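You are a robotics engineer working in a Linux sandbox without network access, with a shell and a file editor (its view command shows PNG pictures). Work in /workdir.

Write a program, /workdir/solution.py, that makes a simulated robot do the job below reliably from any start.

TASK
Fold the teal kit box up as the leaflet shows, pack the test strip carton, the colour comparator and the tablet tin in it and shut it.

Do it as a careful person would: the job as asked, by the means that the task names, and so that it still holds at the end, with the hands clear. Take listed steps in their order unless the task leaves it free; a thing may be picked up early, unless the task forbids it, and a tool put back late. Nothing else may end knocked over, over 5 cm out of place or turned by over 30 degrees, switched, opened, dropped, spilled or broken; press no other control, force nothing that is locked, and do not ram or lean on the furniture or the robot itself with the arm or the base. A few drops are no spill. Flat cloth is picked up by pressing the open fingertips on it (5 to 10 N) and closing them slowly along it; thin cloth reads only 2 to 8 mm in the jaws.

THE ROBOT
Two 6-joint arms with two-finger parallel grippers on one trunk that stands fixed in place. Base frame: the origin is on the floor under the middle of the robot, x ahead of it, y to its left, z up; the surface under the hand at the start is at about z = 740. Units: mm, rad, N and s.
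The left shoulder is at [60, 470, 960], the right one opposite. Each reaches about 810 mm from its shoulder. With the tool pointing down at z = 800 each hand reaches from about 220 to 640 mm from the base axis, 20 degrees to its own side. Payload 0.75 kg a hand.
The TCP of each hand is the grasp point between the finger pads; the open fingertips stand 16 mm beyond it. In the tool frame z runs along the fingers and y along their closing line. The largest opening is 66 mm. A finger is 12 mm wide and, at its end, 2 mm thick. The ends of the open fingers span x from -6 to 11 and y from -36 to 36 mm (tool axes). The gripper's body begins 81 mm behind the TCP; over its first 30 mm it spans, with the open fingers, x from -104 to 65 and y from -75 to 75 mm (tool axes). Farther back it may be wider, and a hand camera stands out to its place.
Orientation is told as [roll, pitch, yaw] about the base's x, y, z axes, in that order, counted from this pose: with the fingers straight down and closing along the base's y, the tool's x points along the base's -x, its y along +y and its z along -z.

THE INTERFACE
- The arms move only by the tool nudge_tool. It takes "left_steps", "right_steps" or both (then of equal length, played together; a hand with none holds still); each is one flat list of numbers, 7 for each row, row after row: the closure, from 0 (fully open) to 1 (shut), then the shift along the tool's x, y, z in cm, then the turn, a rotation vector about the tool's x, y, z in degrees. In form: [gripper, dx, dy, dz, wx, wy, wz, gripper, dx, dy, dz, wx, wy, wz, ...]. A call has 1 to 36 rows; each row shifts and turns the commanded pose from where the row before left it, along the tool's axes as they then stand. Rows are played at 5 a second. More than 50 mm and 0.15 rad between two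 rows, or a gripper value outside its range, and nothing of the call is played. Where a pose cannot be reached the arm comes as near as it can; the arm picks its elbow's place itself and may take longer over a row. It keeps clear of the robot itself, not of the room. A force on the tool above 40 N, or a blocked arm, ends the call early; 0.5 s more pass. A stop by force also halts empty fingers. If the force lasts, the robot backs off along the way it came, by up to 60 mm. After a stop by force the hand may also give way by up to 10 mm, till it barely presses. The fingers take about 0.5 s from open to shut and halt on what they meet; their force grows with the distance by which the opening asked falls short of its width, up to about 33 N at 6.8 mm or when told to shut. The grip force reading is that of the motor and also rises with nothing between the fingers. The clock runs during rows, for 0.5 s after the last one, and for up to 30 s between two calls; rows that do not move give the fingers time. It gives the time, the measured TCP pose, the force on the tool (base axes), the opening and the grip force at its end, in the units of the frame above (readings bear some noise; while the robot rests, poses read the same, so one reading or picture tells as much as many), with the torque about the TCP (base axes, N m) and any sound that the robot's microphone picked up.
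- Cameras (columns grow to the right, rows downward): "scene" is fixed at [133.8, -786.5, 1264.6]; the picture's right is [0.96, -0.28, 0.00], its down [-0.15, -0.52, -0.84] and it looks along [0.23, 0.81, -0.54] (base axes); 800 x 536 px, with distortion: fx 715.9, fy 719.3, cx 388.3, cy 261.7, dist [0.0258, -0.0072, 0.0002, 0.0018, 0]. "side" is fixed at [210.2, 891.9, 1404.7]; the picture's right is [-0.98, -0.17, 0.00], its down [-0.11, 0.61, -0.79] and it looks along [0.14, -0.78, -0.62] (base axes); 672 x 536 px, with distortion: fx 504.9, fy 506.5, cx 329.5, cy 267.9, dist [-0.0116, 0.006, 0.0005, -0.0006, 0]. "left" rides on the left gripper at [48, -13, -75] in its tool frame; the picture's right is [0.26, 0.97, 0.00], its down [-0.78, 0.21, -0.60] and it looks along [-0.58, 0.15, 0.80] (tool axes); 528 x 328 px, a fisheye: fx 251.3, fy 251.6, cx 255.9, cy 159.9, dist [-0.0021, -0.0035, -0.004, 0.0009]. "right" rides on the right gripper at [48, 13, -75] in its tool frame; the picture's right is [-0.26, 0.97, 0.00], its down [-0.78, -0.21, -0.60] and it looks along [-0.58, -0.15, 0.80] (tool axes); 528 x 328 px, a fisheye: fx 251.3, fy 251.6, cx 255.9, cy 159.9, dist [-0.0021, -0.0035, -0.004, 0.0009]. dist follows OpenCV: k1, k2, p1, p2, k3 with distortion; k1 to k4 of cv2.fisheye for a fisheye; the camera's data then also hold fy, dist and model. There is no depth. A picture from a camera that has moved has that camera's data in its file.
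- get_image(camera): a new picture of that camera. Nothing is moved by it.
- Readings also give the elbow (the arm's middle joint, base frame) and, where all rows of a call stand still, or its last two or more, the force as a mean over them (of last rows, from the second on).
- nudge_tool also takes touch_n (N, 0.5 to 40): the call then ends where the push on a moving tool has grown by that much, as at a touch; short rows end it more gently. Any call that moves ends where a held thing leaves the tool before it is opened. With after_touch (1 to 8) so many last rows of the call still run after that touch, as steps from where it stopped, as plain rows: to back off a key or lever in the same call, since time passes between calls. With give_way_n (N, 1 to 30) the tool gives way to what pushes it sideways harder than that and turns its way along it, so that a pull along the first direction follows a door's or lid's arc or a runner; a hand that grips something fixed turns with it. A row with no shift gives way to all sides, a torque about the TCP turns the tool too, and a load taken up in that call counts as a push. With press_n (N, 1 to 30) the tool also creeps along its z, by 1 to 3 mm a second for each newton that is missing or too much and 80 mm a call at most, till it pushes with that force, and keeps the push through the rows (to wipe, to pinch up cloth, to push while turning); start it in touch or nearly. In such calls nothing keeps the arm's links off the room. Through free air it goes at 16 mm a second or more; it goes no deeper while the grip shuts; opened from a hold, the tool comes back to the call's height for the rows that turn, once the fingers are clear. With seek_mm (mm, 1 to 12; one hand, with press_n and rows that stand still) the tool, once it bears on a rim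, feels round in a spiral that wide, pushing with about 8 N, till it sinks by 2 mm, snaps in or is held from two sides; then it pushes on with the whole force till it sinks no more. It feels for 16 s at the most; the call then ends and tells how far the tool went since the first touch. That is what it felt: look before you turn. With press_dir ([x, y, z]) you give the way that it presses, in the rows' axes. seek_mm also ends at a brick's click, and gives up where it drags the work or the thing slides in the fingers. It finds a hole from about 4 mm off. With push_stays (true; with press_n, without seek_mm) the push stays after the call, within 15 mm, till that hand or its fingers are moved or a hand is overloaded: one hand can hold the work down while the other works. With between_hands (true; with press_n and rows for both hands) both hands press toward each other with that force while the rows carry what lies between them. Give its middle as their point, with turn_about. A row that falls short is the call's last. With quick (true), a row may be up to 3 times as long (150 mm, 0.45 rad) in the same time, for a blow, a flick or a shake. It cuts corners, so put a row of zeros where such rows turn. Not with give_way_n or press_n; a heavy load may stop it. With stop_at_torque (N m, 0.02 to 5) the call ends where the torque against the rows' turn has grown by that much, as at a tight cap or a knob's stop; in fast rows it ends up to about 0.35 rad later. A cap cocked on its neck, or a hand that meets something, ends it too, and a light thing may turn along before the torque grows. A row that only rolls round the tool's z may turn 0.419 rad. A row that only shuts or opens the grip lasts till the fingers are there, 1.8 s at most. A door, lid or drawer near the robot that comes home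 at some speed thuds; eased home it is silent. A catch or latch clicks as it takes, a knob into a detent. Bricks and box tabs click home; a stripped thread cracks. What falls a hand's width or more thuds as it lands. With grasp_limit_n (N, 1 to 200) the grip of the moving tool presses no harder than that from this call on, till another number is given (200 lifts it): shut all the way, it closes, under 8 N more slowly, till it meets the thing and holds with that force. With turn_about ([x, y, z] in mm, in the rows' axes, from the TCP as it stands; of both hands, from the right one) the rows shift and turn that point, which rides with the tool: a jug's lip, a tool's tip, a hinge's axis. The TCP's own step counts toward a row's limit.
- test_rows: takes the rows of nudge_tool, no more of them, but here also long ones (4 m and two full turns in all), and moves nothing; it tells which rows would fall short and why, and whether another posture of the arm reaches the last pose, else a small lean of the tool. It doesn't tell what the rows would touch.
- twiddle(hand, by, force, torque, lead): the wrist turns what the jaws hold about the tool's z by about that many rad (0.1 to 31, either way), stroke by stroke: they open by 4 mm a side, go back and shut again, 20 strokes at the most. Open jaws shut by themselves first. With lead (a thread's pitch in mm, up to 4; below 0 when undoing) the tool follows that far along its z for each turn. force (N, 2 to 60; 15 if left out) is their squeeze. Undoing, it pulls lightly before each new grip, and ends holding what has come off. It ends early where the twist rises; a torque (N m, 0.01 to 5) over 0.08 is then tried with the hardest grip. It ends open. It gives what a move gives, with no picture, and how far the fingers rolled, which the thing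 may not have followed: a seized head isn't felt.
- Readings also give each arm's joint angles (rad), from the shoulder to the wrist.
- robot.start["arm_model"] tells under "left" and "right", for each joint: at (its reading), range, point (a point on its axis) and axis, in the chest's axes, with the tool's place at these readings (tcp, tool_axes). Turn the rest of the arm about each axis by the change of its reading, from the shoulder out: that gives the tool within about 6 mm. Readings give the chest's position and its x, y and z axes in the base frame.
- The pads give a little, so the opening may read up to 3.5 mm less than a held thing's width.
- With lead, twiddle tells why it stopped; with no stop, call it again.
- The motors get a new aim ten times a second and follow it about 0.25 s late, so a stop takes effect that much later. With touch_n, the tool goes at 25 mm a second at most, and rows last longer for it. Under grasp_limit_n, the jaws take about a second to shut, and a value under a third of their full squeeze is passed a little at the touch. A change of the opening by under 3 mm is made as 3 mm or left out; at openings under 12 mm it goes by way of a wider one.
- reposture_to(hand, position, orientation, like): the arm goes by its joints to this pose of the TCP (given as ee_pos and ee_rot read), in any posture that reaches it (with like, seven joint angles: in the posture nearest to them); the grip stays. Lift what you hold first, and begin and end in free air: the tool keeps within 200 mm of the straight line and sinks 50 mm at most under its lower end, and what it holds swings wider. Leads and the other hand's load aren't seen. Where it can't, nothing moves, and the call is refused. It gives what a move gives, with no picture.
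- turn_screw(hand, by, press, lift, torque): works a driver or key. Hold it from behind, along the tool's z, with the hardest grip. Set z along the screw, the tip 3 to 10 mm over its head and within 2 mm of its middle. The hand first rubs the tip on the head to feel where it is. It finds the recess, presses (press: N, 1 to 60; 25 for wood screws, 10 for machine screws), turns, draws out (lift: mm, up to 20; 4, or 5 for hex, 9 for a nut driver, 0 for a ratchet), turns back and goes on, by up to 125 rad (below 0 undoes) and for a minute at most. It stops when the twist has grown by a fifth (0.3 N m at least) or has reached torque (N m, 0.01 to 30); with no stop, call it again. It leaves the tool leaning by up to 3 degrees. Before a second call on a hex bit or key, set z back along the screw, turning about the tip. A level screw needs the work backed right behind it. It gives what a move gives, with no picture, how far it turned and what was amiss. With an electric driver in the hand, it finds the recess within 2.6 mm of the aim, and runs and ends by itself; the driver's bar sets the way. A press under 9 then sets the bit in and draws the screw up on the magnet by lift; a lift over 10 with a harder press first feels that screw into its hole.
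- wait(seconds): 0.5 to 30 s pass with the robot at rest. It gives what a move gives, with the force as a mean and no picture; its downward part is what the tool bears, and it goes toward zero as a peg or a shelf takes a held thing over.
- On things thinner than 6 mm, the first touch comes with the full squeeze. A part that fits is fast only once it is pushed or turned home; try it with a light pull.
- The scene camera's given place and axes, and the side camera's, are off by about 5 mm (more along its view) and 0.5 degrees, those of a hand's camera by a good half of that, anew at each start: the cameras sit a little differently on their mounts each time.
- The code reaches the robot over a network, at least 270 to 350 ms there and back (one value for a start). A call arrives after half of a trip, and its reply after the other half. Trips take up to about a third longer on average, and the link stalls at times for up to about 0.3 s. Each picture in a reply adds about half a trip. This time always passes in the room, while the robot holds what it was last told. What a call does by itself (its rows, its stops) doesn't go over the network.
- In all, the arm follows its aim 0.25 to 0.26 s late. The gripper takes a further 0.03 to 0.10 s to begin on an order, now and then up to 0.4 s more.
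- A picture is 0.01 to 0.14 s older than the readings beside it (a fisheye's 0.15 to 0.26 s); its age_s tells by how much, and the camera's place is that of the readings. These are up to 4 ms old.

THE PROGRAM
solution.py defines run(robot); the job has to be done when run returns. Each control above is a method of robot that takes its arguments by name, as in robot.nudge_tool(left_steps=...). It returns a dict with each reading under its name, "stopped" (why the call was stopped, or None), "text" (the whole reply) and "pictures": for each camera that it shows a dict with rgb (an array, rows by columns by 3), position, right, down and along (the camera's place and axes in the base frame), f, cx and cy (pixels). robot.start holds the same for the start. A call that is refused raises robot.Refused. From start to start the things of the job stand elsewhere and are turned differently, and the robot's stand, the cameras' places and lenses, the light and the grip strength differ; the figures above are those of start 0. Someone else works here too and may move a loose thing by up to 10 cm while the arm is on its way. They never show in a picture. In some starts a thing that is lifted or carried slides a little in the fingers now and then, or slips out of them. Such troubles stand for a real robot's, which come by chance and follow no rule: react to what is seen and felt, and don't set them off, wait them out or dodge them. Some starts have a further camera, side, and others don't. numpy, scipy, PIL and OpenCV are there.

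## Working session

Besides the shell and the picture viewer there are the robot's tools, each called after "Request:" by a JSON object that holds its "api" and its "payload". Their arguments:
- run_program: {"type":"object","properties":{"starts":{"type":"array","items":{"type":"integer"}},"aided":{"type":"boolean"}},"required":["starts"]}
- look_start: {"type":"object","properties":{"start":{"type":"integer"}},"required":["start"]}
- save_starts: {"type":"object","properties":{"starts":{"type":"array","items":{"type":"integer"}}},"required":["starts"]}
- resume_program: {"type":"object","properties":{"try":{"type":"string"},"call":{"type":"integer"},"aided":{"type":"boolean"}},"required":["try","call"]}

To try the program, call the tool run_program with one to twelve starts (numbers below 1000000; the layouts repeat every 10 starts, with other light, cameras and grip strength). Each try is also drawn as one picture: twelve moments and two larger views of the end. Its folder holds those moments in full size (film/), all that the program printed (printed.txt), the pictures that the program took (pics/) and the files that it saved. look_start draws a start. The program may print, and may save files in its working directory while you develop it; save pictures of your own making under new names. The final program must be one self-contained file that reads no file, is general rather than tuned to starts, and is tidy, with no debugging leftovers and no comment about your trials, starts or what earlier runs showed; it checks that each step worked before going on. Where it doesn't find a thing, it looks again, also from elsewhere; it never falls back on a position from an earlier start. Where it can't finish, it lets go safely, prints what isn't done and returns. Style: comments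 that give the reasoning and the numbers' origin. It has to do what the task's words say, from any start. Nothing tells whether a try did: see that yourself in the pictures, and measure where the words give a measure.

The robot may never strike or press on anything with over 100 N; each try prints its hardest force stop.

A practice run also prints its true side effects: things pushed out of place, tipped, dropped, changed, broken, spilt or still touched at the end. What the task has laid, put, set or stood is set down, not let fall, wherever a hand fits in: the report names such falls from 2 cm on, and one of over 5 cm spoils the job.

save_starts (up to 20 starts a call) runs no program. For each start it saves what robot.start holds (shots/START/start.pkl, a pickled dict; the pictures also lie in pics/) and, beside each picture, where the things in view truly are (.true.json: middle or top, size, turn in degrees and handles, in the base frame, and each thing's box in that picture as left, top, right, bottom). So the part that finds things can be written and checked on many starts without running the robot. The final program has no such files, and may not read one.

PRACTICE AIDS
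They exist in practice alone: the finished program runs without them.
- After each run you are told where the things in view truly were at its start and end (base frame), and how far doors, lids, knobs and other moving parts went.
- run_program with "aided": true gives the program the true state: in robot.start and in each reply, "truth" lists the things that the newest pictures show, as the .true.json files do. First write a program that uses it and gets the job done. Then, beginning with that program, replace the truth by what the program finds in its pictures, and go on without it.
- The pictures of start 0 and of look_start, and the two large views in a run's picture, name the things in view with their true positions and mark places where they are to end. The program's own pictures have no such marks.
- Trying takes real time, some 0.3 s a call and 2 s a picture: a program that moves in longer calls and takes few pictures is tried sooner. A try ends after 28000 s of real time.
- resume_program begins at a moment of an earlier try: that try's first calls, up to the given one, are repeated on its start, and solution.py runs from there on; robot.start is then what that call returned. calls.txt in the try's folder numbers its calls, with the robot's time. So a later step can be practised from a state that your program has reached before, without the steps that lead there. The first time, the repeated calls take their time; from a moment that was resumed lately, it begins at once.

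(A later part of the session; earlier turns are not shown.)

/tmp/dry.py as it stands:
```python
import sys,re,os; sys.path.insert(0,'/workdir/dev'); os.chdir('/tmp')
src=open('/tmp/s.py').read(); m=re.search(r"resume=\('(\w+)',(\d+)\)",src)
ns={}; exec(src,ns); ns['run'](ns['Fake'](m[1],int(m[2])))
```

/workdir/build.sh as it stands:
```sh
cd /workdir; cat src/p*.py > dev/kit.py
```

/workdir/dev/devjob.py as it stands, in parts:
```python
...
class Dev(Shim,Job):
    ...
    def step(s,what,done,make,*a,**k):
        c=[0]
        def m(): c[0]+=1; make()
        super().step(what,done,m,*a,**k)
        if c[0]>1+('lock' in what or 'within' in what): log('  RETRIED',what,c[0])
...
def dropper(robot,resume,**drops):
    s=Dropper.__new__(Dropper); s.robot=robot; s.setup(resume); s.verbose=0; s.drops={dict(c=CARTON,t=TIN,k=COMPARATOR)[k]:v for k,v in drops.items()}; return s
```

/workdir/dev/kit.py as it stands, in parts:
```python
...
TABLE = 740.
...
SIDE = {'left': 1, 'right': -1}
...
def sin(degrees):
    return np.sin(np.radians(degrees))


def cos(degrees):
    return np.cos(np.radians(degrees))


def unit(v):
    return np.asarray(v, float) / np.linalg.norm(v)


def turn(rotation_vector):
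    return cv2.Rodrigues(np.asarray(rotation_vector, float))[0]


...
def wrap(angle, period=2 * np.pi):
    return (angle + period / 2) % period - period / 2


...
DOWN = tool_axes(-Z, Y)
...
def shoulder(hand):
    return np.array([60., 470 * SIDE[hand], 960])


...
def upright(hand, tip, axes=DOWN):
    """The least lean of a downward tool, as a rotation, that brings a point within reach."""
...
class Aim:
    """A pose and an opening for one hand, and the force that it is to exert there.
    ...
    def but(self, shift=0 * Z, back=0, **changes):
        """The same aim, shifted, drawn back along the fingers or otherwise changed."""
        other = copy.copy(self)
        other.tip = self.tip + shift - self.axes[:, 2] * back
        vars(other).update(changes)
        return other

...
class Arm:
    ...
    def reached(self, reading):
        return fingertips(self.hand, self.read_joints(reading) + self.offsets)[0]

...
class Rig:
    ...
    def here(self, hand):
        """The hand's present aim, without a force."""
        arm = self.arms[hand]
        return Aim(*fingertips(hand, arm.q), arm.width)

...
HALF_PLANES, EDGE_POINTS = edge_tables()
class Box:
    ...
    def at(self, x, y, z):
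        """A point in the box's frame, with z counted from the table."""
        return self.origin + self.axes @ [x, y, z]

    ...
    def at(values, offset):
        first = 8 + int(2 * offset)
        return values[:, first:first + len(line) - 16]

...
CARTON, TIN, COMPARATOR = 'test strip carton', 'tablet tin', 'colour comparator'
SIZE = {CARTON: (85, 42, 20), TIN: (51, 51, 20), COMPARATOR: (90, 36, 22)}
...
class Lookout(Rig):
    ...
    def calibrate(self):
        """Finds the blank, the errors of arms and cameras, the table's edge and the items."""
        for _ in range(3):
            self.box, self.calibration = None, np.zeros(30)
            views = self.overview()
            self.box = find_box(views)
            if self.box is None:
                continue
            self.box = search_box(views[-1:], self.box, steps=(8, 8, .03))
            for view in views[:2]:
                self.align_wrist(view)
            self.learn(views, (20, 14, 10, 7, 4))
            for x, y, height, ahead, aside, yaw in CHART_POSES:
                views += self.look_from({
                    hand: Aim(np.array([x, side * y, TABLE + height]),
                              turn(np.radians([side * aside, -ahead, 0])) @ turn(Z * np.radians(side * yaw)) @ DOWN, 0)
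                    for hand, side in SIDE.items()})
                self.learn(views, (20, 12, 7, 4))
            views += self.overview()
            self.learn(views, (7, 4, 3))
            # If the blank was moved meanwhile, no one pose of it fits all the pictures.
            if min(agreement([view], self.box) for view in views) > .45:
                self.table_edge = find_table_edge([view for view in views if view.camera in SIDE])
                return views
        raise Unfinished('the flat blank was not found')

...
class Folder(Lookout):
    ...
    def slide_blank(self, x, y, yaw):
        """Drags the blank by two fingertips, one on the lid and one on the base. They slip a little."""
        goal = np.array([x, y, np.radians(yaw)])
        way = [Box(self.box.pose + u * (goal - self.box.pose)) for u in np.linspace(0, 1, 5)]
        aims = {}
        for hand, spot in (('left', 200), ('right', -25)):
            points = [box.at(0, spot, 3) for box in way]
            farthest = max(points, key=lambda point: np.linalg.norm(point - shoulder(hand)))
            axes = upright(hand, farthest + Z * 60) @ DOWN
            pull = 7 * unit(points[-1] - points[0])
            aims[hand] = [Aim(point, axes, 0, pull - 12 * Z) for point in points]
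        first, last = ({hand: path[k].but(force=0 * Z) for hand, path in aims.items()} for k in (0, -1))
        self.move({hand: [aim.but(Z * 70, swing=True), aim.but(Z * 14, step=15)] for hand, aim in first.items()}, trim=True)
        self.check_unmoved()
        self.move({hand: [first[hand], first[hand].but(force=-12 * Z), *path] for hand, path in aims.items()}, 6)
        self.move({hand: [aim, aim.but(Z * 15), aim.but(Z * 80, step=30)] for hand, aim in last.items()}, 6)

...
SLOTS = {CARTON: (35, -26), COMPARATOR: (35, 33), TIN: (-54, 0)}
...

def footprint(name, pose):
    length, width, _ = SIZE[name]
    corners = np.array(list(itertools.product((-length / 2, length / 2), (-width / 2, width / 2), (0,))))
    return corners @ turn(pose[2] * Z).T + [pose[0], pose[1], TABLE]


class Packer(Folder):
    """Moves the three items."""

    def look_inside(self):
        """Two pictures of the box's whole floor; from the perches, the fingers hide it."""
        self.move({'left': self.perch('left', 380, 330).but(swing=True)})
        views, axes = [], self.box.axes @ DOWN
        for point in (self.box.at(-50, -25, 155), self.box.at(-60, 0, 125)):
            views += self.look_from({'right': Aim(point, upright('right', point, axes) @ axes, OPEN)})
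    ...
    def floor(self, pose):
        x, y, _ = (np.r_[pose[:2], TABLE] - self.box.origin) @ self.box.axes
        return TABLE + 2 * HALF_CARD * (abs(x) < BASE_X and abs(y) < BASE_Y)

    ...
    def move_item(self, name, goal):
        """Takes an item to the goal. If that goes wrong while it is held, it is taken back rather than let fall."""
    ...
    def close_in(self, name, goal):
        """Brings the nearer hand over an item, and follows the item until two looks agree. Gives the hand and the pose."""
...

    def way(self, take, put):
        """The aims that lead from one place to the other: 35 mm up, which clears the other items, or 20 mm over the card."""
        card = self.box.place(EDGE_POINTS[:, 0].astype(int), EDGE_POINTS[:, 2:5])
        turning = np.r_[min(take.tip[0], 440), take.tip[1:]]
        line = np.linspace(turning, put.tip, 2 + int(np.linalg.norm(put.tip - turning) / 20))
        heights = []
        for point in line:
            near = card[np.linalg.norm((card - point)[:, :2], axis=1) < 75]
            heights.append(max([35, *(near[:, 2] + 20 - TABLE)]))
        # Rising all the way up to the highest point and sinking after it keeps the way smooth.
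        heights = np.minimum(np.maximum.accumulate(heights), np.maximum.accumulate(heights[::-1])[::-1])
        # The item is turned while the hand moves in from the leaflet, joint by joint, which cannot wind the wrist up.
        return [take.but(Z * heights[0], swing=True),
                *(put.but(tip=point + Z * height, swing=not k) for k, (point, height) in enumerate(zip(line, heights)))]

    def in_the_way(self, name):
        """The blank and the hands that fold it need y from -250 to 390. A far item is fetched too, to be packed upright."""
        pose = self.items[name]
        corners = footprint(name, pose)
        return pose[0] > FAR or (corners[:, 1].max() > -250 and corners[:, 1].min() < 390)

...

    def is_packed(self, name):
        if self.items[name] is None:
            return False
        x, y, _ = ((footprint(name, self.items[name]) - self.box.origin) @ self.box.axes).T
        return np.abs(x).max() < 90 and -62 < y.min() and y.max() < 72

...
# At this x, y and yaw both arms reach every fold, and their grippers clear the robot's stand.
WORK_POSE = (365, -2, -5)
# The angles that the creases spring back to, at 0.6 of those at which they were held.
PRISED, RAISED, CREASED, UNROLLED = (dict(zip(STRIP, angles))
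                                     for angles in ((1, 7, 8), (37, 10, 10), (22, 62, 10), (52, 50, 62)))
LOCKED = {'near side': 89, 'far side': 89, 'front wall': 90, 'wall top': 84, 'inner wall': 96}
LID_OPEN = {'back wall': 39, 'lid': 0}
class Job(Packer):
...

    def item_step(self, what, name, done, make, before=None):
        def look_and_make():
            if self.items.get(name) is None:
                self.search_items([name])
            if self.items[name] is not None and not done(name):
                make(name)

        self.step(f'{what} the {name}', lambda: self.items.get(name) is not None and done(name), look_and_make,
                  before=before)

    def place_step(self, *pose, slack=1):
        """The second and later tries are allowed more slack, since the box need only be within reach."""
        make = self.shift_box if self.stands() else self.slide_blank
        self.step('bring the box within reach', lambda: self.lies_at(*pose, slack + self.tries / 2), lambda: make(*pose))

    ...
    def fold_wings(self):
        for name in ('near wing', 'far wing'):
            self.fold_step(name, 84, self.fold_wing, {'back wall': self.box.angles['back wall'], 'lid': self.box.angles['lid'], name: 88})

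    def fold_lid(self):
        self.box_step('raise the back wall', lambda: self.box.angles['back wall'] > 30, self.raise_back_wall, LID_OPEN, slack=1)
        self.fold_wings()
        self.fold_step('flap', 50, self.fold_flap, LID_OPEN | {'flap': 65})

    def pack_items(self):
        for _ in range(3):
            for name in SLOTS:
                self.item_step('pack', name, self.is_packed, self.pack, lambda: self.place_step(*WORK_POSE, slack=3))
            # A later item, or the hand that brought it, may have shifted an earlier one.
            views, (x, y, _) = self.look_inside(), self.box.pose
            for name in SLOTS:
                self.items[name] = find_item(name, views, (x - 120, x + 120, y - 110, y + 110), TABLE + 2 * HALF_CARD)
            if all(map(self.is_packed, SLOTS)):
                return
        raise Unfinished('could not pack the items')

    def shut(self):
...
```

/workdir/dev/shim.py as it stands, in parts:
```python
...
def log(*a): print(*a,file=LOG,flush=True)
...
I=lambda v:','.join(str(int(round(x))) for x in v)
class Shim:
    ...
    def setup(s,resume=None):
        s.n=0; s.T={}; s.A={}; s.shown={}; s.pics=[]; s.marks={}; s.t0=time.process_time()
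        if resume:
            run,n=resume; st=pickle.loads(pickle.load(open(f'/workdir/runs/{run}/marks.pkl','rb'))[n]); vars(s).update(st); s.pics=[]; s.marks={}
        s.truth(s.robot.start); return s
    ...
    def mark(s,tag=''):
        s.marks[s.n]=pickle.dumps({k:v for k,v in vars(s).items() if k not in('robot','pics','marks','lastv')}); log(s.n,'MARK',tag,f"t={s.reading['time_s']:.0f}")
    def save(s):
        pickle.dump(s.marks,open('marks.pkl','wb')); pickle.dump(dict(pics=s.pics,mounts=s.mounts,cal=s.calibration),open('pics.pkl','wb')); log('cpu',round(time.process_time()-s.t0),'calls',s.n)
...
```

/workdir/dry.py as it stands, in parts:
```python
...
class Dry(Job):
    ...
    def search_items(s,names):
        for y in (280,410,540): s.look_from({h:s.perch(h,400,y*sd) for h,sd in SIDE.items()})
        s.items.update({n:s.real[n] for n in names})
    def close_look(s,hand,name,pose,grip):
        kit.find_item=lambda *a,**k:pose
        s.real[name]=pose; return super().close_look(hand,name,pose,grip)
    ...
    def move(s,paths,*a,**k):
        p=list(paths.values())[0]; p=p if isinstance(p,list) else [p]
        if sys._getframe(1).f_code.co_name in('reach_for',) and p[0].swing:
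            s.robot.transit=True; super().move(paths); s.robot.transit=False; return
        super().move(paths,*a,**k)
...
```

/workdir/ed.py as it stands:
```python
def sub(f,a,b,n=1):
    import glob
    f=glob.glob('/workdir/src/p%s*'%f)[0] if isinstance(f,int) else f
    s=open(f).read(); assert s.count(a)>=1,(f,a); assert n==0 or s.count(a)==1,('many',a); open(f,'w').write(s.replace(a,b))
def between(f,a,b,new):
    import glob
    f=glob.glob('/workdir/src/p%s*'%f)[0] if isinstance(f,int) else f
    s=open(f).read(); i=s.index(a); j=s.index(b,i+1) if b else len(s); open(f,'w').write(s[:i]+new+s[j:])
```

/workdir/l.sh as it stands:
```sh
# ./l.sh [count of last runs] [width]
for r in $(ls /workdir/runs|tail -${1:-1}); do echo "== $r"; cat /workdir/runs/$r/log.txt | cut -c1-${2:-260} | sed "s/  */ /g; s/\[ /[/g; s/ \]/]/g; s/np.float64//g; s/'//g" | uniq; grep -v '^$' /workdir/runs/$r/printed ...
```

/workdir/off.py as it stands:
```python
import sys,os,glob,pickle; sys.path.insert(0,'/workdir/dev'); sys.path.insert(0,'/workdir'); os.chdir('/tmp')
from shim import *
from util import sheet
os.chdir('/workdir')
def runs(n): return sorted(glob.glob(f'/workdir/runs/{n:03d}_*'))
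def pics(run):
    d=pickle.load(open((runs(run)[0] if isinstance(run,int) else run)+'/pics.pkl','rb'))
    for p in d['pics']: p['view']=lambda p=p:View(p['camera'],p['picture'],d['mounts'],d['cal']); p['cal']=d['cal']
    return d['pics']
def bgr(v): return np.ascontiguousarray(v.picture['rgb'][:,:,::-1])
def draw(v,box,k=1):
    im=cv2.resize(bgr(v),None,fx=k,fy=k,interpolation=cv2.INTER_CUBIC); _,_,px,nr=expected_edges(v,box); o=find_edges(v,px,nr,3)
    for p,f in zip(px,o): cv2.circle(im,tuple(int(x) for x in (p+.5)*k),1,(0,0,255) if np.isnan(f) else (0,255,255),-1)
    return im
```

```bash
cd /workdir && python3 - <<'E'
from ed import *
sub(5,'''            pull = 7 * unit(points[-1] - points[0])
            aims[hand] = [Aim(point, axes, 0, pull - 12 * Z) for point in points]
''','''            # Friction adds to the push of a hand that moves away from its shoulder, and takes from that of one coming back.
            heading = unit(points[-1] - points[0])
            push = 10 - 4 * heading @ unit(points[0] - shoulder(hand))
            aims[hand] = [Aim(point, axes, 0, 7 * heading - push * Z) for point in points]
''')
sub(5,"first[hand].but(force=-12 * Z), *path]","path[0].but(force=path[0].force * Z), *path]")
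sub('solution.py',"len(a['left_steps'])>7*18","len(a['left_steps'])>7*18 and s.arms['left'].force.any()")
E
sh build.sh; cat > solution.py <<'E'
import sys; sys.path.insert(0,'/workdir/dev')
from devjob import *
class J(Dev):
    def call(s,c,**a):
        r=super().call(c,**a)
        if c=='nudge_tool' and sys._getframe(3).f_code.co_name=='slide_blank' and s.arms['left'].force.any():
            log(*(f"{h[0]} {I(s.arms[h].reached(r))} F {I(r[h+'_contact_force'])}" for h in SIDE))
        return r
def run(robot):
    s=J.__new__(J); s.robot=robot; s.setup(('058_start25',70)); s.verbose=0; s.tries=0
    try: s.place_step(431,-2,-8); s.place_step(340,-25,-8); s.place_step(365,-2,-5); s.place_step(350,-40,25); s.place_step(431,-2,-8);
    except (Setback,Unfinished) as e: log(e)
    finally: s.save()
E
```

```text
(no output)
```

Request:
{"api": "resume_program", "payload": {"try": "058_start25", "call": 70, "aided": true}}

```text
start 25: the program ran to its end; ended at 373 s after 81 calls; force stops 0; side effects: none; picture: runs/062_start25/film.png
truly, at the start (base frame, mm): teal kit box middle [428.0, 2.0, 741.0], turned 22.0 degrees; test strip carton middle [418.0, -370.0, 750.0], turned 155.0 degrees; teal kit box inside top [428.0, 4.0, 743.0], turned 22.0 degrees; colour comparator middle [411.0, 429.0, 751.0], turned 11.0 degrees; tablet tin middle [570.0, -250.0, 750.0], turned 2.0 degrees; teal kit box back wall middle [387.0, 102.0, 741.0], turned to -0.0 degrees (shut 90.0, open 0.0); teal kit box lid middle [348.0, 197.0, 741.0], turned to -0.0 degrees (shut 90.0, open 0.0); teal kit box left front ear middle [351.0, -146.0, 741.0], turned to -0.0 degrees (shut 90.0, open 0.0); teal kit box right back ear middle [506.0, 150.0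, 741.0], turned to 0.0 degrees (shut 90.0, open 0.0); teal kit box right lid wing middle [456.0, 245.0, 741.0], turned to 0.0 degrees (shut 90.0, open 0.0); teal kit box wall top middle [481.0, -126.0, 741.0], turned to -0.0 degrees (shut 90.0, open 0.0); teal kit box inner wall middle [492.0, -153.0, 741.0], turned to -0.0 degrees (shut 90.0, open 0.0); teal kit box front wall middle [470.0, -98.0, 741.0], turned to -0.0 degrees (shut 90.0, open 0.0); teal kit box left back ear middle [269.0, 53.0, 741.0], turned to 0.0 degrees (shut 90.0, open 0.0); teal kit box left lid wing middle [238.0, 156.0, 741.0], turned to 0.0 degrees (shut 90.0, open 0.0); teal kit box left side middle [310.0, -47.0, 741.0], turned to 0.0 degrees (shut 90.0, open 0.0)
truly, at the end (base frame, mm): teal kit box middle [433.0, 0.0, 742.0], turned -5.0 degrees; test strip carton middle [418.0, -370.0, 750.0], turned 155.0 degrees; teal kit box inside top [433.0, 2.0, 743.0], turned -5.0 degrees; colour comparator middle [411.0, 429.0, 751.0], turned 11.0 degrees; tablet tin middle [510.0, -318.0, 750.0], turned 2.0 degrees; teal kit box inner wall middle [420.0, -167.0, 742.0], turned to -0.0 degrees (shut 90.0, open 0.0); teal kit box wall top middle [422.0, -138.0, 742.0], turned to 0.0 degrees (shut 90.0, open 0.0); teal kit box front wall middle [424.0, -108.0, 742.0], turned to 0.0 degrees (shut 90.0, open 0.0); teal kit box back wall middle [441.0, 108.0, 742.0], turned to -0.0 degrees (shut 90.0, open 0.0); teal kit box lid middle [450.0, 211.0, 741.0], turned to 0.0 degrees (shut 90.0, open 0.0); teal kit box left back ear middle [314.0, 117.0, 742.0], turned to 0.3 degrees (shut 90.0, open 0.0); teal kit box left lid wing middle [333.0, 223.0, 742.0], turned to 0.3 degrees (shut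 90.0, open 0.0); teal kit box left front ear middle [297.0, -97.0, 742.0], turned to 0.0 degrees (shut 90.0, open 0.0); teal kit box right front ear middle [552.0, -117.0, 742.0], turned to 0.0 degrees (shut 90.0, open 0.0); teal kit box right back ear middle [569.0, 97.0, 742.0], turned to 0.3 degrees (shut 90.0, open 0.0); teal kit box right lid wing middle [567.0, 205.0, 742.0], turned to 0.5 degrees (shut 90.0, open 0.0)
truly, parts that move: teal kit box back wall turns from 90 (shut) to 0 (open) degrees: -0 at the start, -0 to -0 on the way, -0 at the end; teal kit box lid turns from 90 (shut) to 0 (open) degrees: -0 at the start, -0 to -0 on the way, 0 at the end; teal kit box left front ear turns from 90 (shut) to 0 (open) degrees: -0 at the start, -0 to -0 on the way, 0 at the end; teal kit box right back ear turns from 90 (shut) to 0 (open) degrees: 0 at the start, 0 to 0.3 on the way, 0.3 at the end; teal kit box right lid wing turns from 90 (shut) to 0 (open) degrees: 0 at the start, 0 to 0.5 on the way, 0.5 at the end; teal kit box wall top turns from 90 (shut) to 0 (open) degrees: -0 at the start, -0 to -0 on the way, 0 at the end; teal kit box inner wall turns from 90 (shut) to 0 (open) degrees: -0 at the start, -0 to -0 on the way, -0 at the end; teal kit box front wall turns from 90 (shut) to 0 (open) degrees: -0 at the start, -0 to -0 on the way, 0 at the end
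```

```bash
cd /workdir && ./l.sh 1 170
```

```text
== 062_start25
l 460,194,743 F -14,5,13 r 426,-31,743 F 11,6,12
78 survey 430,-6,6 err 0,0,0 
l 467,201,743 F -13,5,9 r 421,-20,743 F -2,-11,13
86 survey 425,3,-2 err 0,0,0 
l 466,194,743 F -9,5,5 r 436,-38,743 F 4,10,8
94 survey 438,-10,-4 err -1,0,0 
 RETRIED bring the box within reach 3
l 364,174,743 F 9,-2,10 r 330,-55,743 F 10,6,9
102 survey 350,-26,-6 err -1,0,0 
l 361,172,743 F 9,-4,10 r 330,-49,743 F 9,6,9
110 survey 338,-26,-7 err -1,0,0 
l 386,207,743 F 2,-7,4 r 371,-23,744 F -8,-9,4
118 survey 364,1,-6 err -1,1,0 
l 263,143,744 F 4,5,7 r 354,-66,743 F 1,9,11
126 survey 350,-40,10 err -1,0,0 
l 262,142,744 F 7,-2,6 r 373,-64,743 F -9,-7,6
134 survey 355,-39,22 err -1,0,-1 
l 437,194,743 F -9,3,10 r 428,-32,744 F -9,-10,5
l 465,199,743 F -10,3,9 r 437,-26,743 F -9,-11,5
143 survey 446,-8,1 err 0,0,0 
l 467,202,743 F -12,4,9 r 423,-24,743 F 12,6,8
151 survey 435,-2,-5 err -1,0,0 
cpu 9 calls 151
```

```bash
cd /workdir && python3 - <<'E'
from ed import *
sub(7,"lambda: make(*pose))","lambda: make(*pose),\n                  most=7)")
E
sh build.sh; cat > solution.py <<'E'
import sys; sys.path.insert(0,'/workdir/dev')
from devjob import *
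def run(robot):
    s=dropper(robot,('054_start11',421),k=[285,230,170]); s.tries=0
    try: s.pack_items()
    except (Setback,Unfinished) as e: log(e)
    finally: s.save()
E
```

```text
(no output)
```

Request:
{"api": "resume_program", "payload": {"try": "054_start11", "call": 421, "aided": true}}

```text
start 11: the program ran to its end; ended at 1515 s after 173 calls; force stops 0; side effects: kit comparator was dropped, not set down; colour comparator was let fall 17 cm into its place; picture: runs/063_start11/film.png
truly, at the start (base frame, mm): teal kit box middle [410.0, -64.0, 741.0], turned 30.0 degrees; test strip carton middle [358.0, -438.0, 750.0], turned 83.0 degrees; teal kit box inside top [409.0, -62.0, 743.0], turned 30.0 degrees; colour comparator middle [447.0, 292.0, 751.0], turned -91.0 degrees; tablet tin middle [485.0, -324.0, 750.0], turned 111.0 degrees; teal kit box back wall middle [355.0, 30.0, 741.0], turned to -0.0 degrees (shut 90.0, open 0.0); teal kit box lid middle [303.0, 119.0, 741.0], turned to -0.0 degrees (shut 90.0, open 0.0); teal kit box right back ear middle [466.0, 94.0, 741.0], turned to 0.0 degrees (shut 90.0, open 0.0); teal kit box right lid wing middle [402.0, 181.0, 741.0], turned to 0.0 degrees (shut 90.0, open 0.0); teal kit box left back ear middle [245.0, -36.0, 741.0], turned to 0.0 degrees (shut 90.0, open 0.0); teal kit box left front ear middle [354.0, -221.0, 741.0], turned to -0.0 degrees (shut 90.0, open 0.0); teal kit box left lid wing middle [200.0, 62.0, 741.0], turned to 0.0 degrees (shut 90.0, open 0.0); teal kit box inner wall middle [495.0, -208.0, 741.0], turned to -0.0 degrees (shut 90.0, open 0.0); teal kit box lid flap middle [253.0, 203.0, 741.0], turned to 0.0 degrees (shut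 90.0, open 0.0); teal kit box right side middle [520.0, 1.0, 741.0], turned to 0.0 degrees (shut 90.0, open 0.0); teal kit box wall top middle [480.0, -183.0, 741.0], turned to -0.0 degrees (shut 90.0, open 0.0)
truly, at the end (base frame, mm): teal kit box middle [372.0, 2.0, 741.0], turned -5.0 degrees; test strip carton middle [406.0, -23.0, 753.0], turned -5.0 degrees; teal kit box inside top [372.0, 3.0, 743.0], turned -5.0 degrees; colour comparator middle [425.0, 241.0, 751.0], turned 2.0 degrees; tablet tin middle [485.0, -324.0, 750.0], turned 111.0 degrees; teal kit box wall top middle [365.0, -76.0, 795.0], turned to 89.8 degrees (shut 90.0, open 0.0); teal kit box lid flap middle [397.0, 281.0, 829.0], turned to 62.8 degrees (shut 90.0, open 0.0); teal kit box left lid wing middle [292.0, 211.0, 804.0], turned to 86.8 degrees (shut 90.0, open 0.0); teal kit box lid middle [390.0, 205.0, 783.0], turned to -2.5 degrees (shut 90.0, open 0.0); teal kit box right lid wing middle [488.0, 193.0, 804.0], turned to 85.8 degrees (shut 90.0, open 0.0); teal kit box front wall middle [365.0, -80.0, 768.0], turned to 89.5 degrees (shut 90.0, open 0.0); teal kit box inner wall middle [365.0, -73.0, 768.0], turned to 89.4 degrees (shut 90.0, open 0.0); teal kit box right front ear middle [437.0, -83.0, 768.0], turned to 89.6 degrees (shut 90.0, open 0.0); teal kit box left back ear middle [307.0, 88.0, 768.0], turned to 86.1 degrees (shut 90.0, open 0.0); teal kit box back wall middle [381.0, 108.0, 751.0], turned to 20.4 degrees (shut 90.0, open 0.0); teal kit box right back ear middle [451.0, 74.0, 768.0], turned to 88.1 degrees (shut 90.0, open 0.0)
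truly, parts that move: teal kit box back wall turns from 90 (shut) to 0 (open) degrees: -0 at the start, -0 to 34.5 on the way, 20.4 at the end; teal kit box lid turns from 90 (shut) to 0 (open) degrees: -0 at the start, -3.6 to -0 on the way, -2.5 at the end; teal kit box right back ear turns from 90 (shut) to 0 (open) degrees: 0 at the start, 0 to 88.2 on the way, 88.1 at the end; teal kit box right lid wing turns from 90 (shut) to 0 (open) degrees: 0 at the start, 0 to 85.8 on the way, 85.8 at the end; teal kit box left back ear turns from 90 (shut) to 0 (open) degrees: 0 at the start, 0 to 86.2 on the way, 86.1 at the end; teal kit box left front ear turns from 90 (shut) to 0 (open) degrees: -0 at the start, -0 to 89.6 on the way, 89.6 at the end; teal kit box left lid wing turns from 90 (shut) to 0 (open) degrees: 0 at the start, 0 to 86.8 on the way, 86.8 at the end; teal kit box inner wall turns from 90 (shut) to 0 (open) degrees: -0 at the start, -0 to 90.2 on the way, 89.4 at the end
```

```bash
cd /workdir && ./l.sh 1 200
```

```text
== 063_start11
426 close carton -4,-2,-1
440 close carton -2,-1,1
448 survey 380,9,-5 err 0,0,-1 
453 close arator -4,-2,0
458 NOTE heard thud
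461 DROP at 26,288,187 lies 40,297,11 yaw -14 tilt 0
461 LET GO Setback(dropped)
469 survey 380,9,-5 err 0,0,-1 
497 search [(arator, -4,-2,0)]
502 close arator -4,-2,0
507 NOTE heard thud
510 DROP at 34,238,187 lies 24,235,11 yaw 2 tilt 0
510 LET GO Setback(dropped)
518 survey 361,-57,-9 err 0,0,-1 BW=34/19
520 UNMOVED? 0.52
522 UNMOVED? 0.48
539 survey 369,0,-5 err 0,-1,0 BW=34/20
567 search [(arator, -4,1,-6)]
572 close arator None
572 LET GO Setback(the colour comparator is no longer where it was)
SURVEY LOST
the box was lost from sight
cpu 19 calls 594
```

```bash
cd /workdir && cat > t2.py <<'E'
from off import *
P=pics(63); S=[]
for n in (461,510,518,539,572,594):
    p=[p for p in P if p['camera']=='scene' and p['n']<=n][-1]; im=bgr(p['view']())[100:430,200:620].copy(); cv2.putText(im,str(p['n']),(5,20),0,.6,(0,0,255),2); S.append(im)
cv2.imwrite('v/a.png',np.vstack([np.hstack(S[:3]),np.hstack(S[3:6])]))
E
python3 t2.py
```

```text
(no output)
```

View /workdir/v/a.png

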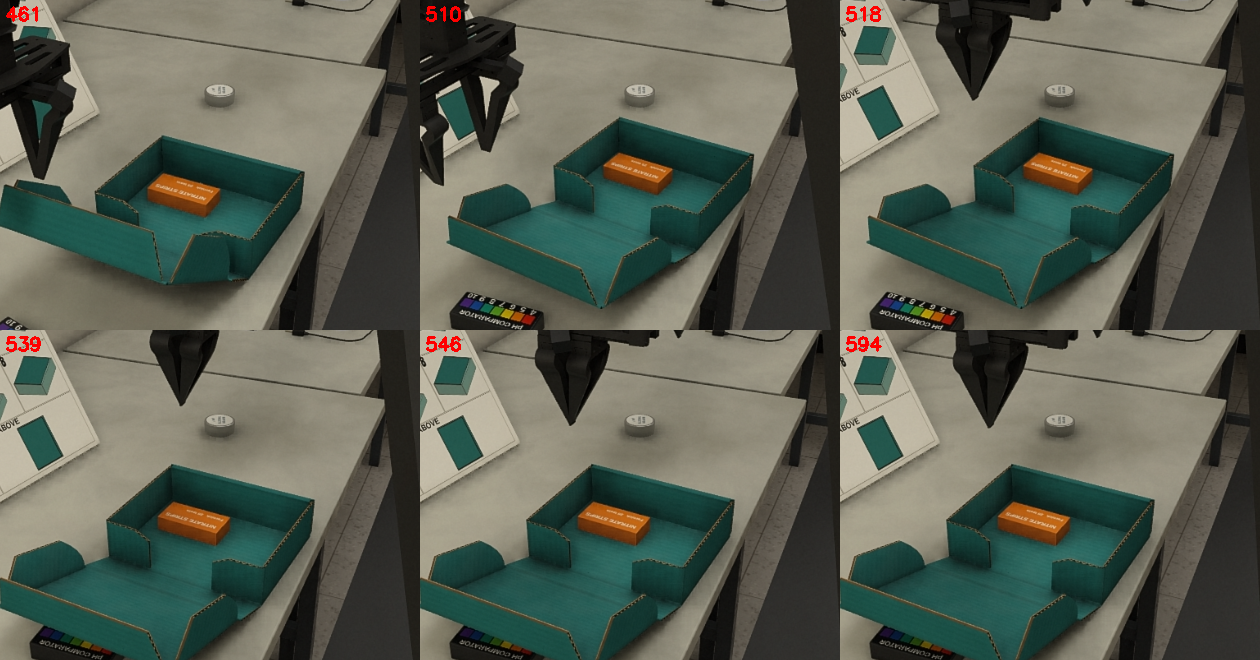

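```bash
cd /workdir && python3 - <<'E'
from ed import *
between(6,'    def way(','    def in_the_way','''    def way(self, take, put):
        """The aims that lead from one place to the other: 35 mm up, which clears the other items, or 20 mm over the card."""
        card = self.box.place(EDGE_POINTS[:, 0].astype(int), EDGE_POINTS[:, 2:5])

        def route(*corners):
            line = np.concatenate([corners[:1], *(np.linspace(a, b, 2 + int(np.linalg.norm(b - a) / 20))[1:]
                                                  for a, b in zip(corners, corners[1:]))])
            heights = [card[np.linalg.norm((card - point)[:, :2], axis=1) < 70, 2].max(initial=TABLE + 15) + 20 - TABLE
                       for point in line]
            # Rising all the way up to the highest point and sinking after it keeps the way smooth.
            return line + np.outer(np.minimum(np.maximum.accumulate(heights), np.maximum.accumulate(heights[::-1])[::-1]), Z)

        turning, beside_lid = np.r_[min(take.tip[0], 440), take.tip[1:]], self.box.at(-150, 60, 4)
        points = min(route(turning, put.tip), route(turning, beside_lid, put.tip), key=lambda line: 10 * line[:, 2].max() + len(line))
        # The item is turned while the hand moves in from the leaflet, joint by joint, which cannot wind the wrist up.
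        return [take.but(points[0] - turning, swing=True), *(put.but(tip=point, swing=not k) for k, point in enumerate(points))]

''')
between(6,'    def is_packed',None,'''    def in_box_frame(self, points):
        return (points - self.box.origin) @ self.box.axes

    def is_packed(self, name):
        """It lies within 15 mm of its slot, and leaves the wings and the flap their way down along the walls."""
        if self.items[name] is None:
            return False
        corners = self.in_box_frame(footprint(name, self.items[name]))[:, :2]
        return (np.linalg.norm(corners.mean(0) - SLOTS[name]) < 15 + 5 * self.tries
                and (corners > (-92, -64)).all() and (corners < (92, 73)).all())

    def pack(self, name):
        """An item that has come to lie in the box is taken up again if the fingers fit in beside it, and else dragged."""
        pose, goal = self.items[name], np.r_[self.box.at(*SLOTS[name], 0)[:2], self.box.pose[2]]
        across = turn(Z * (goal[2] if name == TIN else pose[2])) @ Y
        # Level with the walls' top, the back of an open finger is 50 mm from the middle.
        fingers = self.in_box_frame(np.r_[pose[:2], TABLE] + np.outer((-50, 50), across))
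        if self.floor(pose) > TABLE and (np.abs(fingers[:, :2]) > (88, 74)).any():
            self.drag(name, goal)
        else:
            self.move_item(name, goal)

    def drag(self, name, goal):
        """Two fingertips press lightly on an item and draw it toward the goal."""
        hand, pose = self.close_in(name, goal)
        twist = wrap(goal[2] - pose[2], np.pi) * (name != TIN)
        first, last = (Aim(np.r_[place[:2], self.floor(place) + SIZE[name][2]], turn(Z * (goal[2] + yaw)) @ DOWN, 20)
                       for place, yaw in ((pose, -twist), (goal, 0)))
        for aim in first, last:
            aim.axes = upright(hand, aim.tip + Z * 40, aim.axes) @ aim.axes
        self.move({hand: first.but(Z * 40)}, 15, trim=True)
        self.move({hand: [first, first.but(force=-5 * Z), last.but(force=-5 * Z), last, last.but(Z * 80, step=25)]}, 4)
        self.items[name] = self.close_look(hand, name, goal, last)
        self.move({hand: self.here(hand).but(Z * 110 + unit(shoulder(hand) - last.tip) * 40)})
''')
sub(6,'''        x, y, _ = (np.r_[pose[:2], TABLE] - self.box.origin) @ self.box.axes
''','''        x, y, _ = self.in_box_frame(np.r_[pose[:2], TABLE])
''')
sub(7,"WORK_POSE = (365, -2, -5)\n","WORK_POSE = (365, -2, -5)\n# Turned so, the box can be reached from both sides without lifting an item over the raised lid.\nPACKING_POSE = (360, -5, -45)\n")
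between(7,"    def item_step","    def place_step",'''    def item_step(self, what, name, done, make, *outcomes, before=None):
        def look_and_make():
            if self.items.get(name) is None:
                self.search_items([name])
            if self.items[name] is not None and not done(name):
                make(name)

        self.step(f'{what} the {name}', lambda: self.items.get(name) is not None and done(name), look_and_make, *outcomes,
                  before=before, most=7)

''')
sub(7,'''        for _ in range(3):
            for name in SLOTS:
                self.item_step('pack', name, self.is_packed, self.pack, lambda: self.place_step(*WORK_POSE, slack=3))
''','''        self.place_step(*PACKING_POSE, slack=1.5)
        for _ in range(3):
            for name in SLOTS:
                self.item_step('pack', name, self.is_packed, self.pack, LID_OPEN, before=lambda: self.place_step(*PACKING_POSE, slack=5))
''')
sub(7,'''                self.fold_wings()
            self.place_step''','''                self.fold_lid()
            self.place_step''')
E
sh build.sh; python3 dry.py 0 3 4 8 2>&1 | grep -v -E '^(release|prise|fold_ear)'; cat > solution.py <<'E'
import sys; sys.path.insert(0,'/workdir/dev')
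from devjob import *
def run(robot):
    s=dropper(robot,('054_start11',421),c=[-48],k=[52]); s.tries=0
    try: s.pack_items(); s.mark(); s.shut()
    except (Setback,Unfinished) as e: log(e)
    finally: s.save()
E
```

```text
reach_for:902 l card=13.86 [0, 3, 4, 8]
pick_up:1394 l easel=-25.70 [8]
pick_up:1398 l easel=-45.44 [8]
pick_up:1400 l easel=-13.89 [8]
move_item:1367 l easel=-6.15 [8]
```

```bash
cd /workdir && python3 - <<'E'
from ed import *
between(6,'def footprint','class Packer','''def footprint(name, pose):
    """Points on the outline of an item."""
    around = np.arange(45, 405, 15)
    outline = np.c_[cos(around), sin(around), 0 * around]
    return (outline if name == TIN else np.sign(outline[::6])) * SIZE[name] / 2 @ turn(pose[2] * Z).T + [pose[0], pose[1], TABLE]


''')
between(6,'    def is_packed','    def pack(','''    def is_inside(self, name):
        """It lies in the box, and leaves the wings and the flap their way down along the walls."""
        if self.items[name] is None:
            return False
        outline = self.in_box_frame(footprint(name, self.items[name]))[:, :2]
        return (outline > (-92, -64)).all() and (outline < (92, 73)).all()

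    def is_packed(self, name):
        """It also keeps to its slot, within the room that is left for the fingers beside the next item."""
        outline = self.in_box_frame(footprint(name, self.items[name]))[:, :2]
        return self.is_inside(name) and (np.abs(outline - SLOTS[name]) < np.divide(SIZE[name][:2], 2) + 10 + 2 * self.tries).all()

''')
sub(7,"all(map(self.is_packed, SLOTS))","all(map(self.is_inside, SLOTS))")
E
sh build.sh; python3 dry.py 0 2>&1 | grep -v -E '^(release|prise|fold_ear)'
```

```text
reach_for:902 l card=13.86 [0]
```

Request:
{"api": "resume_program", "payload": {"try": "054_start11", "call": 421, "aided": true}}

```text
start 11: the program ran to its end; ended at 1828 s after 320 calls; force stops 2, the hardest at 47 N; side effects: test strip carton was let fall 2 cm into its place; picture: runs/064_start11/film.png
truly, at the start (base frame, mm): teal kit box middle [410.0, -64.0, 741.0], turned 30.0 degrees; test strip carton middle [358.0, -438.0, 750.0], turned 83.0 degrees; teal kit box inside top [409.0, -62.0, 743.0], turned 30.0 degrees; colour comparator middle [447.0, 292.0, 751.0], turned -91.0 degrees; tablet tin middle [485.0, -324.0, 750.0], turned 111.0 degrees; teal kit box back wall middle [355.0, 30.0, 741.0], turned to -0.0 degrees (shut 90.0, open 0.0); teal kit box lid middle [303.0, 119.0, 741.0], turned to -0.0 degrees (shut 90.0, open 0.0); teal kit box right back ear middle [466.0, 94.0, 741.0], turned to 0.0 degrees (shut 90.0, open 0.0); teal kit box right lid wing middle [402.0, 181.0, 741.0], turned to 0.0 degrees (shut 90.0, open 0.0); teal kit box left back ear middle [245.0, -36.0, 741.0], turned to 0.0 degrees (shut 90.0, open 0.0); teal kit box left front ear middle [354.0, -221.0, 741.0],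 turned to -0.0 degrees (shut 90.0, open 0.0); teal kit box left lid wing middle [200.0, 62.0, 741.0], turned to 0.0 degrees (shut 90.0, open 0.0); teal kit box inner wall middle [495.0, -208.0, 741.0], turned to -0.0 degrees (shut 90.0, open 0.0); teal kit box lid flap middle [253.0, 203.0, 741.0], turned to 0.0 degrees (shut 90.0, open 0.0); teal kit box right side middle [520.0, 1.0, 741.0], turned to 0.0 degrees (shut 90.0, open 0.0); teal kit box wall top middle [480.0, -183.0, 741.0], turned to -0.0 degrees (shut 90.0, open 0.0)
truly, at the end (base frame, mm): teal kit box middle [372.0, 6.0, 741.0], turned -44.0 degrees; test strip carton middle [384.0, -86.0, 805.0], turned 134.0 degrees; teal kit box inside top [373.0, 7.0, 743.0], turned -44.0 degrees; colour comparator middle [455.0, 451.0, 751.0], turned 0.0 degrees; tablet tin middle [485.0, -324.0, 750.0], turned 111.0 degrees; teal kit box left lid wing middle [428.0, 203.0, 833.0], turned to 86.8 degrees (shut 90.0, open 0.0); teal kit box lid flap middle [546.0, 183.0, 879.0], turned to 63.7 degrees (shut 90.0, open 0.0); teal kit box lid middle [504.0, 140.0, 815.0], turned to -0.5 degrees (shut 90.0, open 0.0); teal kit box left back ear middle [377.0, 114.0, 768.0], turned to 86.1 degrees (shut 90.0, open 0.0); teal kit box wall top middle [317.0, -50.0, 794.0], turned to 92.2 degrees (shut 90.0, open 0.0); teal kit box left side middle [299.0, 77.0, 768.0], turned to 89.6 degrees (shut 90.0, open 0.0); teal kit box right side middle [445.0, -66.0, 768.0], turned to 89.6 degrees (shut 90.0, open 0.0); teal kit box front wall middle [315.0, -53.0, 768.0], turned to 89.5 degrees (shut 90.0, open 0.0); teal kit box inner wall middle [320.0, -48.0, 768.0], turned to 87.0 degrees (shut 90.0, open 0.0);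 teal kit box back wall middle [445.0, 79.0, 757.0], turned to 34.6 degrees (shut 90.0, open 0.0); teal kit box right lid wing middle [568.0, 65.0, 833.0], turned to 85.8 degrees (shut 90.0, open 0.0)
truly, parts that move: teal kit box back wall turns from 90 (shut) to 0 (open) degrees: -0 at the start, -0 to 34.6 on the way, 34.6 at the end; teal kit box lid turns from 90 (shut) to 0 (open) degrees: -0 at the start, -0.5 to -0 on the way, -0.5 at the end; teal kit box right back ear turns from 90 (shut) to 0 (open) degrees: 0 at the start, 0 to 88.2 on the way, 88.1 at the end; teal kit box right lid wing turns from 90 (shut) to 0 (open) degrees: 0 at the start, 0 to 85.8 on the way, 85.8 at the end; teal kit box left back ear turns from 90 (shut) to 0 (open) degrees: 0 at the start, 0 to 86.2 on the way, 86.1 at the end; teal kit box left front ear turns from 90 (shut) to 0 (open) degrees: -0 at the start, -0 to 89.6 on the way, 89.6 at the end; teal kit box left lid wing turns from 90 (shut) to 0 (open) degrees: 0 at the start, 0 to 86.8 on the way, 86.8 at the end; teal kit box inner wall turns from 90 (shut) to 0 (open) degrees: -0 at the start, -0 to 90.4 on the way, 87 at the end
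```

```bash
cd /workdir && ./l.sh 1 200
```

```text
== 064_start11
436 survey 365,-3,-45 err 0,0,0 
441 close carton -4,-2,-1
450 DROP at 61,-55,82 lies 73,-54,65 yaw 134 tilt 3
450 LET GO Setback(dropped)
458 survey 365,-3,-45 err 0,0,0 BW=35/35 LID=-0/-0
486 search [(carton, 31,-92,5)]
492 close carton None
492 LET GO Setback(the test strip carton is no longer where it was)
501 survey 365,-3,-45 err 0,0,0 BW=35/35 LID=-0/-0
529 search [(carton, 33,-81,35)]
535 close carton 34,8,-60
539 close carton 10,6,-11
543 close carton 6,8,-2
547 close carton 2,9,-1
548 STOP stopped in row 8 (right hand): the force on the tool passed its limit at 47 N (the readings are from
548 LET GO Setback(stopped in row 8 (right hand): the force on the tool passed its limit at 47 N (the readings are from 
556 survey 368,1,-44 err 0,-1,0 WT=84/92 IW=96/87 BW=35/35 LID=-1/-0
584 search [(carton, 34,-86,5)]
590 close carton None
590 LET GO Setback(the test strip carton is no longer where it was)
599 survey 368,1,-45 err 0,-1,0 WT=84/92 IW=96/87 BW=34/35 LID=-0/-0
627 search [(carton, 34,-90,7)]
633 close carton None
633 LET GO Setback(the test strip carton is no longer where it was)
641 survey 368,1,-45 err 0,-1,0 WT=84/92 IW=96/87 BW=34/35 LID=-0/-0
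669 search [(carton, 36,-78,18)]
675 close carton 38,-8,-80
679 close carton 18,12,-1
683 close carton 1,8,-2
687 close carton 6,8,1
688 MISS right 19 pick_up 1395
690 STOP stopped in row 3 (right hand): the force on the tool passed its limit at 46 N (the readings are from
690 LET GO Setback(stopped in row 3 (right hand): the force on the tool passed its limit at 46 N (the readings are from 
698 survey 369,3,-44 err 0,-1,-1 WT=84/92 IW=96/87 BW=34/35 LID=-0/-0
726 search [(carton, 32,-88,2)]
732 close carton None
732 LET GO Setback(the test strip carton is no longer where it was)
741 survey 369,3,-44 err 0,-1,-1 WT=84/92 IW=96/87 BW=34/35 LID=-0/-0
could not pack the test strip carton
cpu 50 calls 741
```

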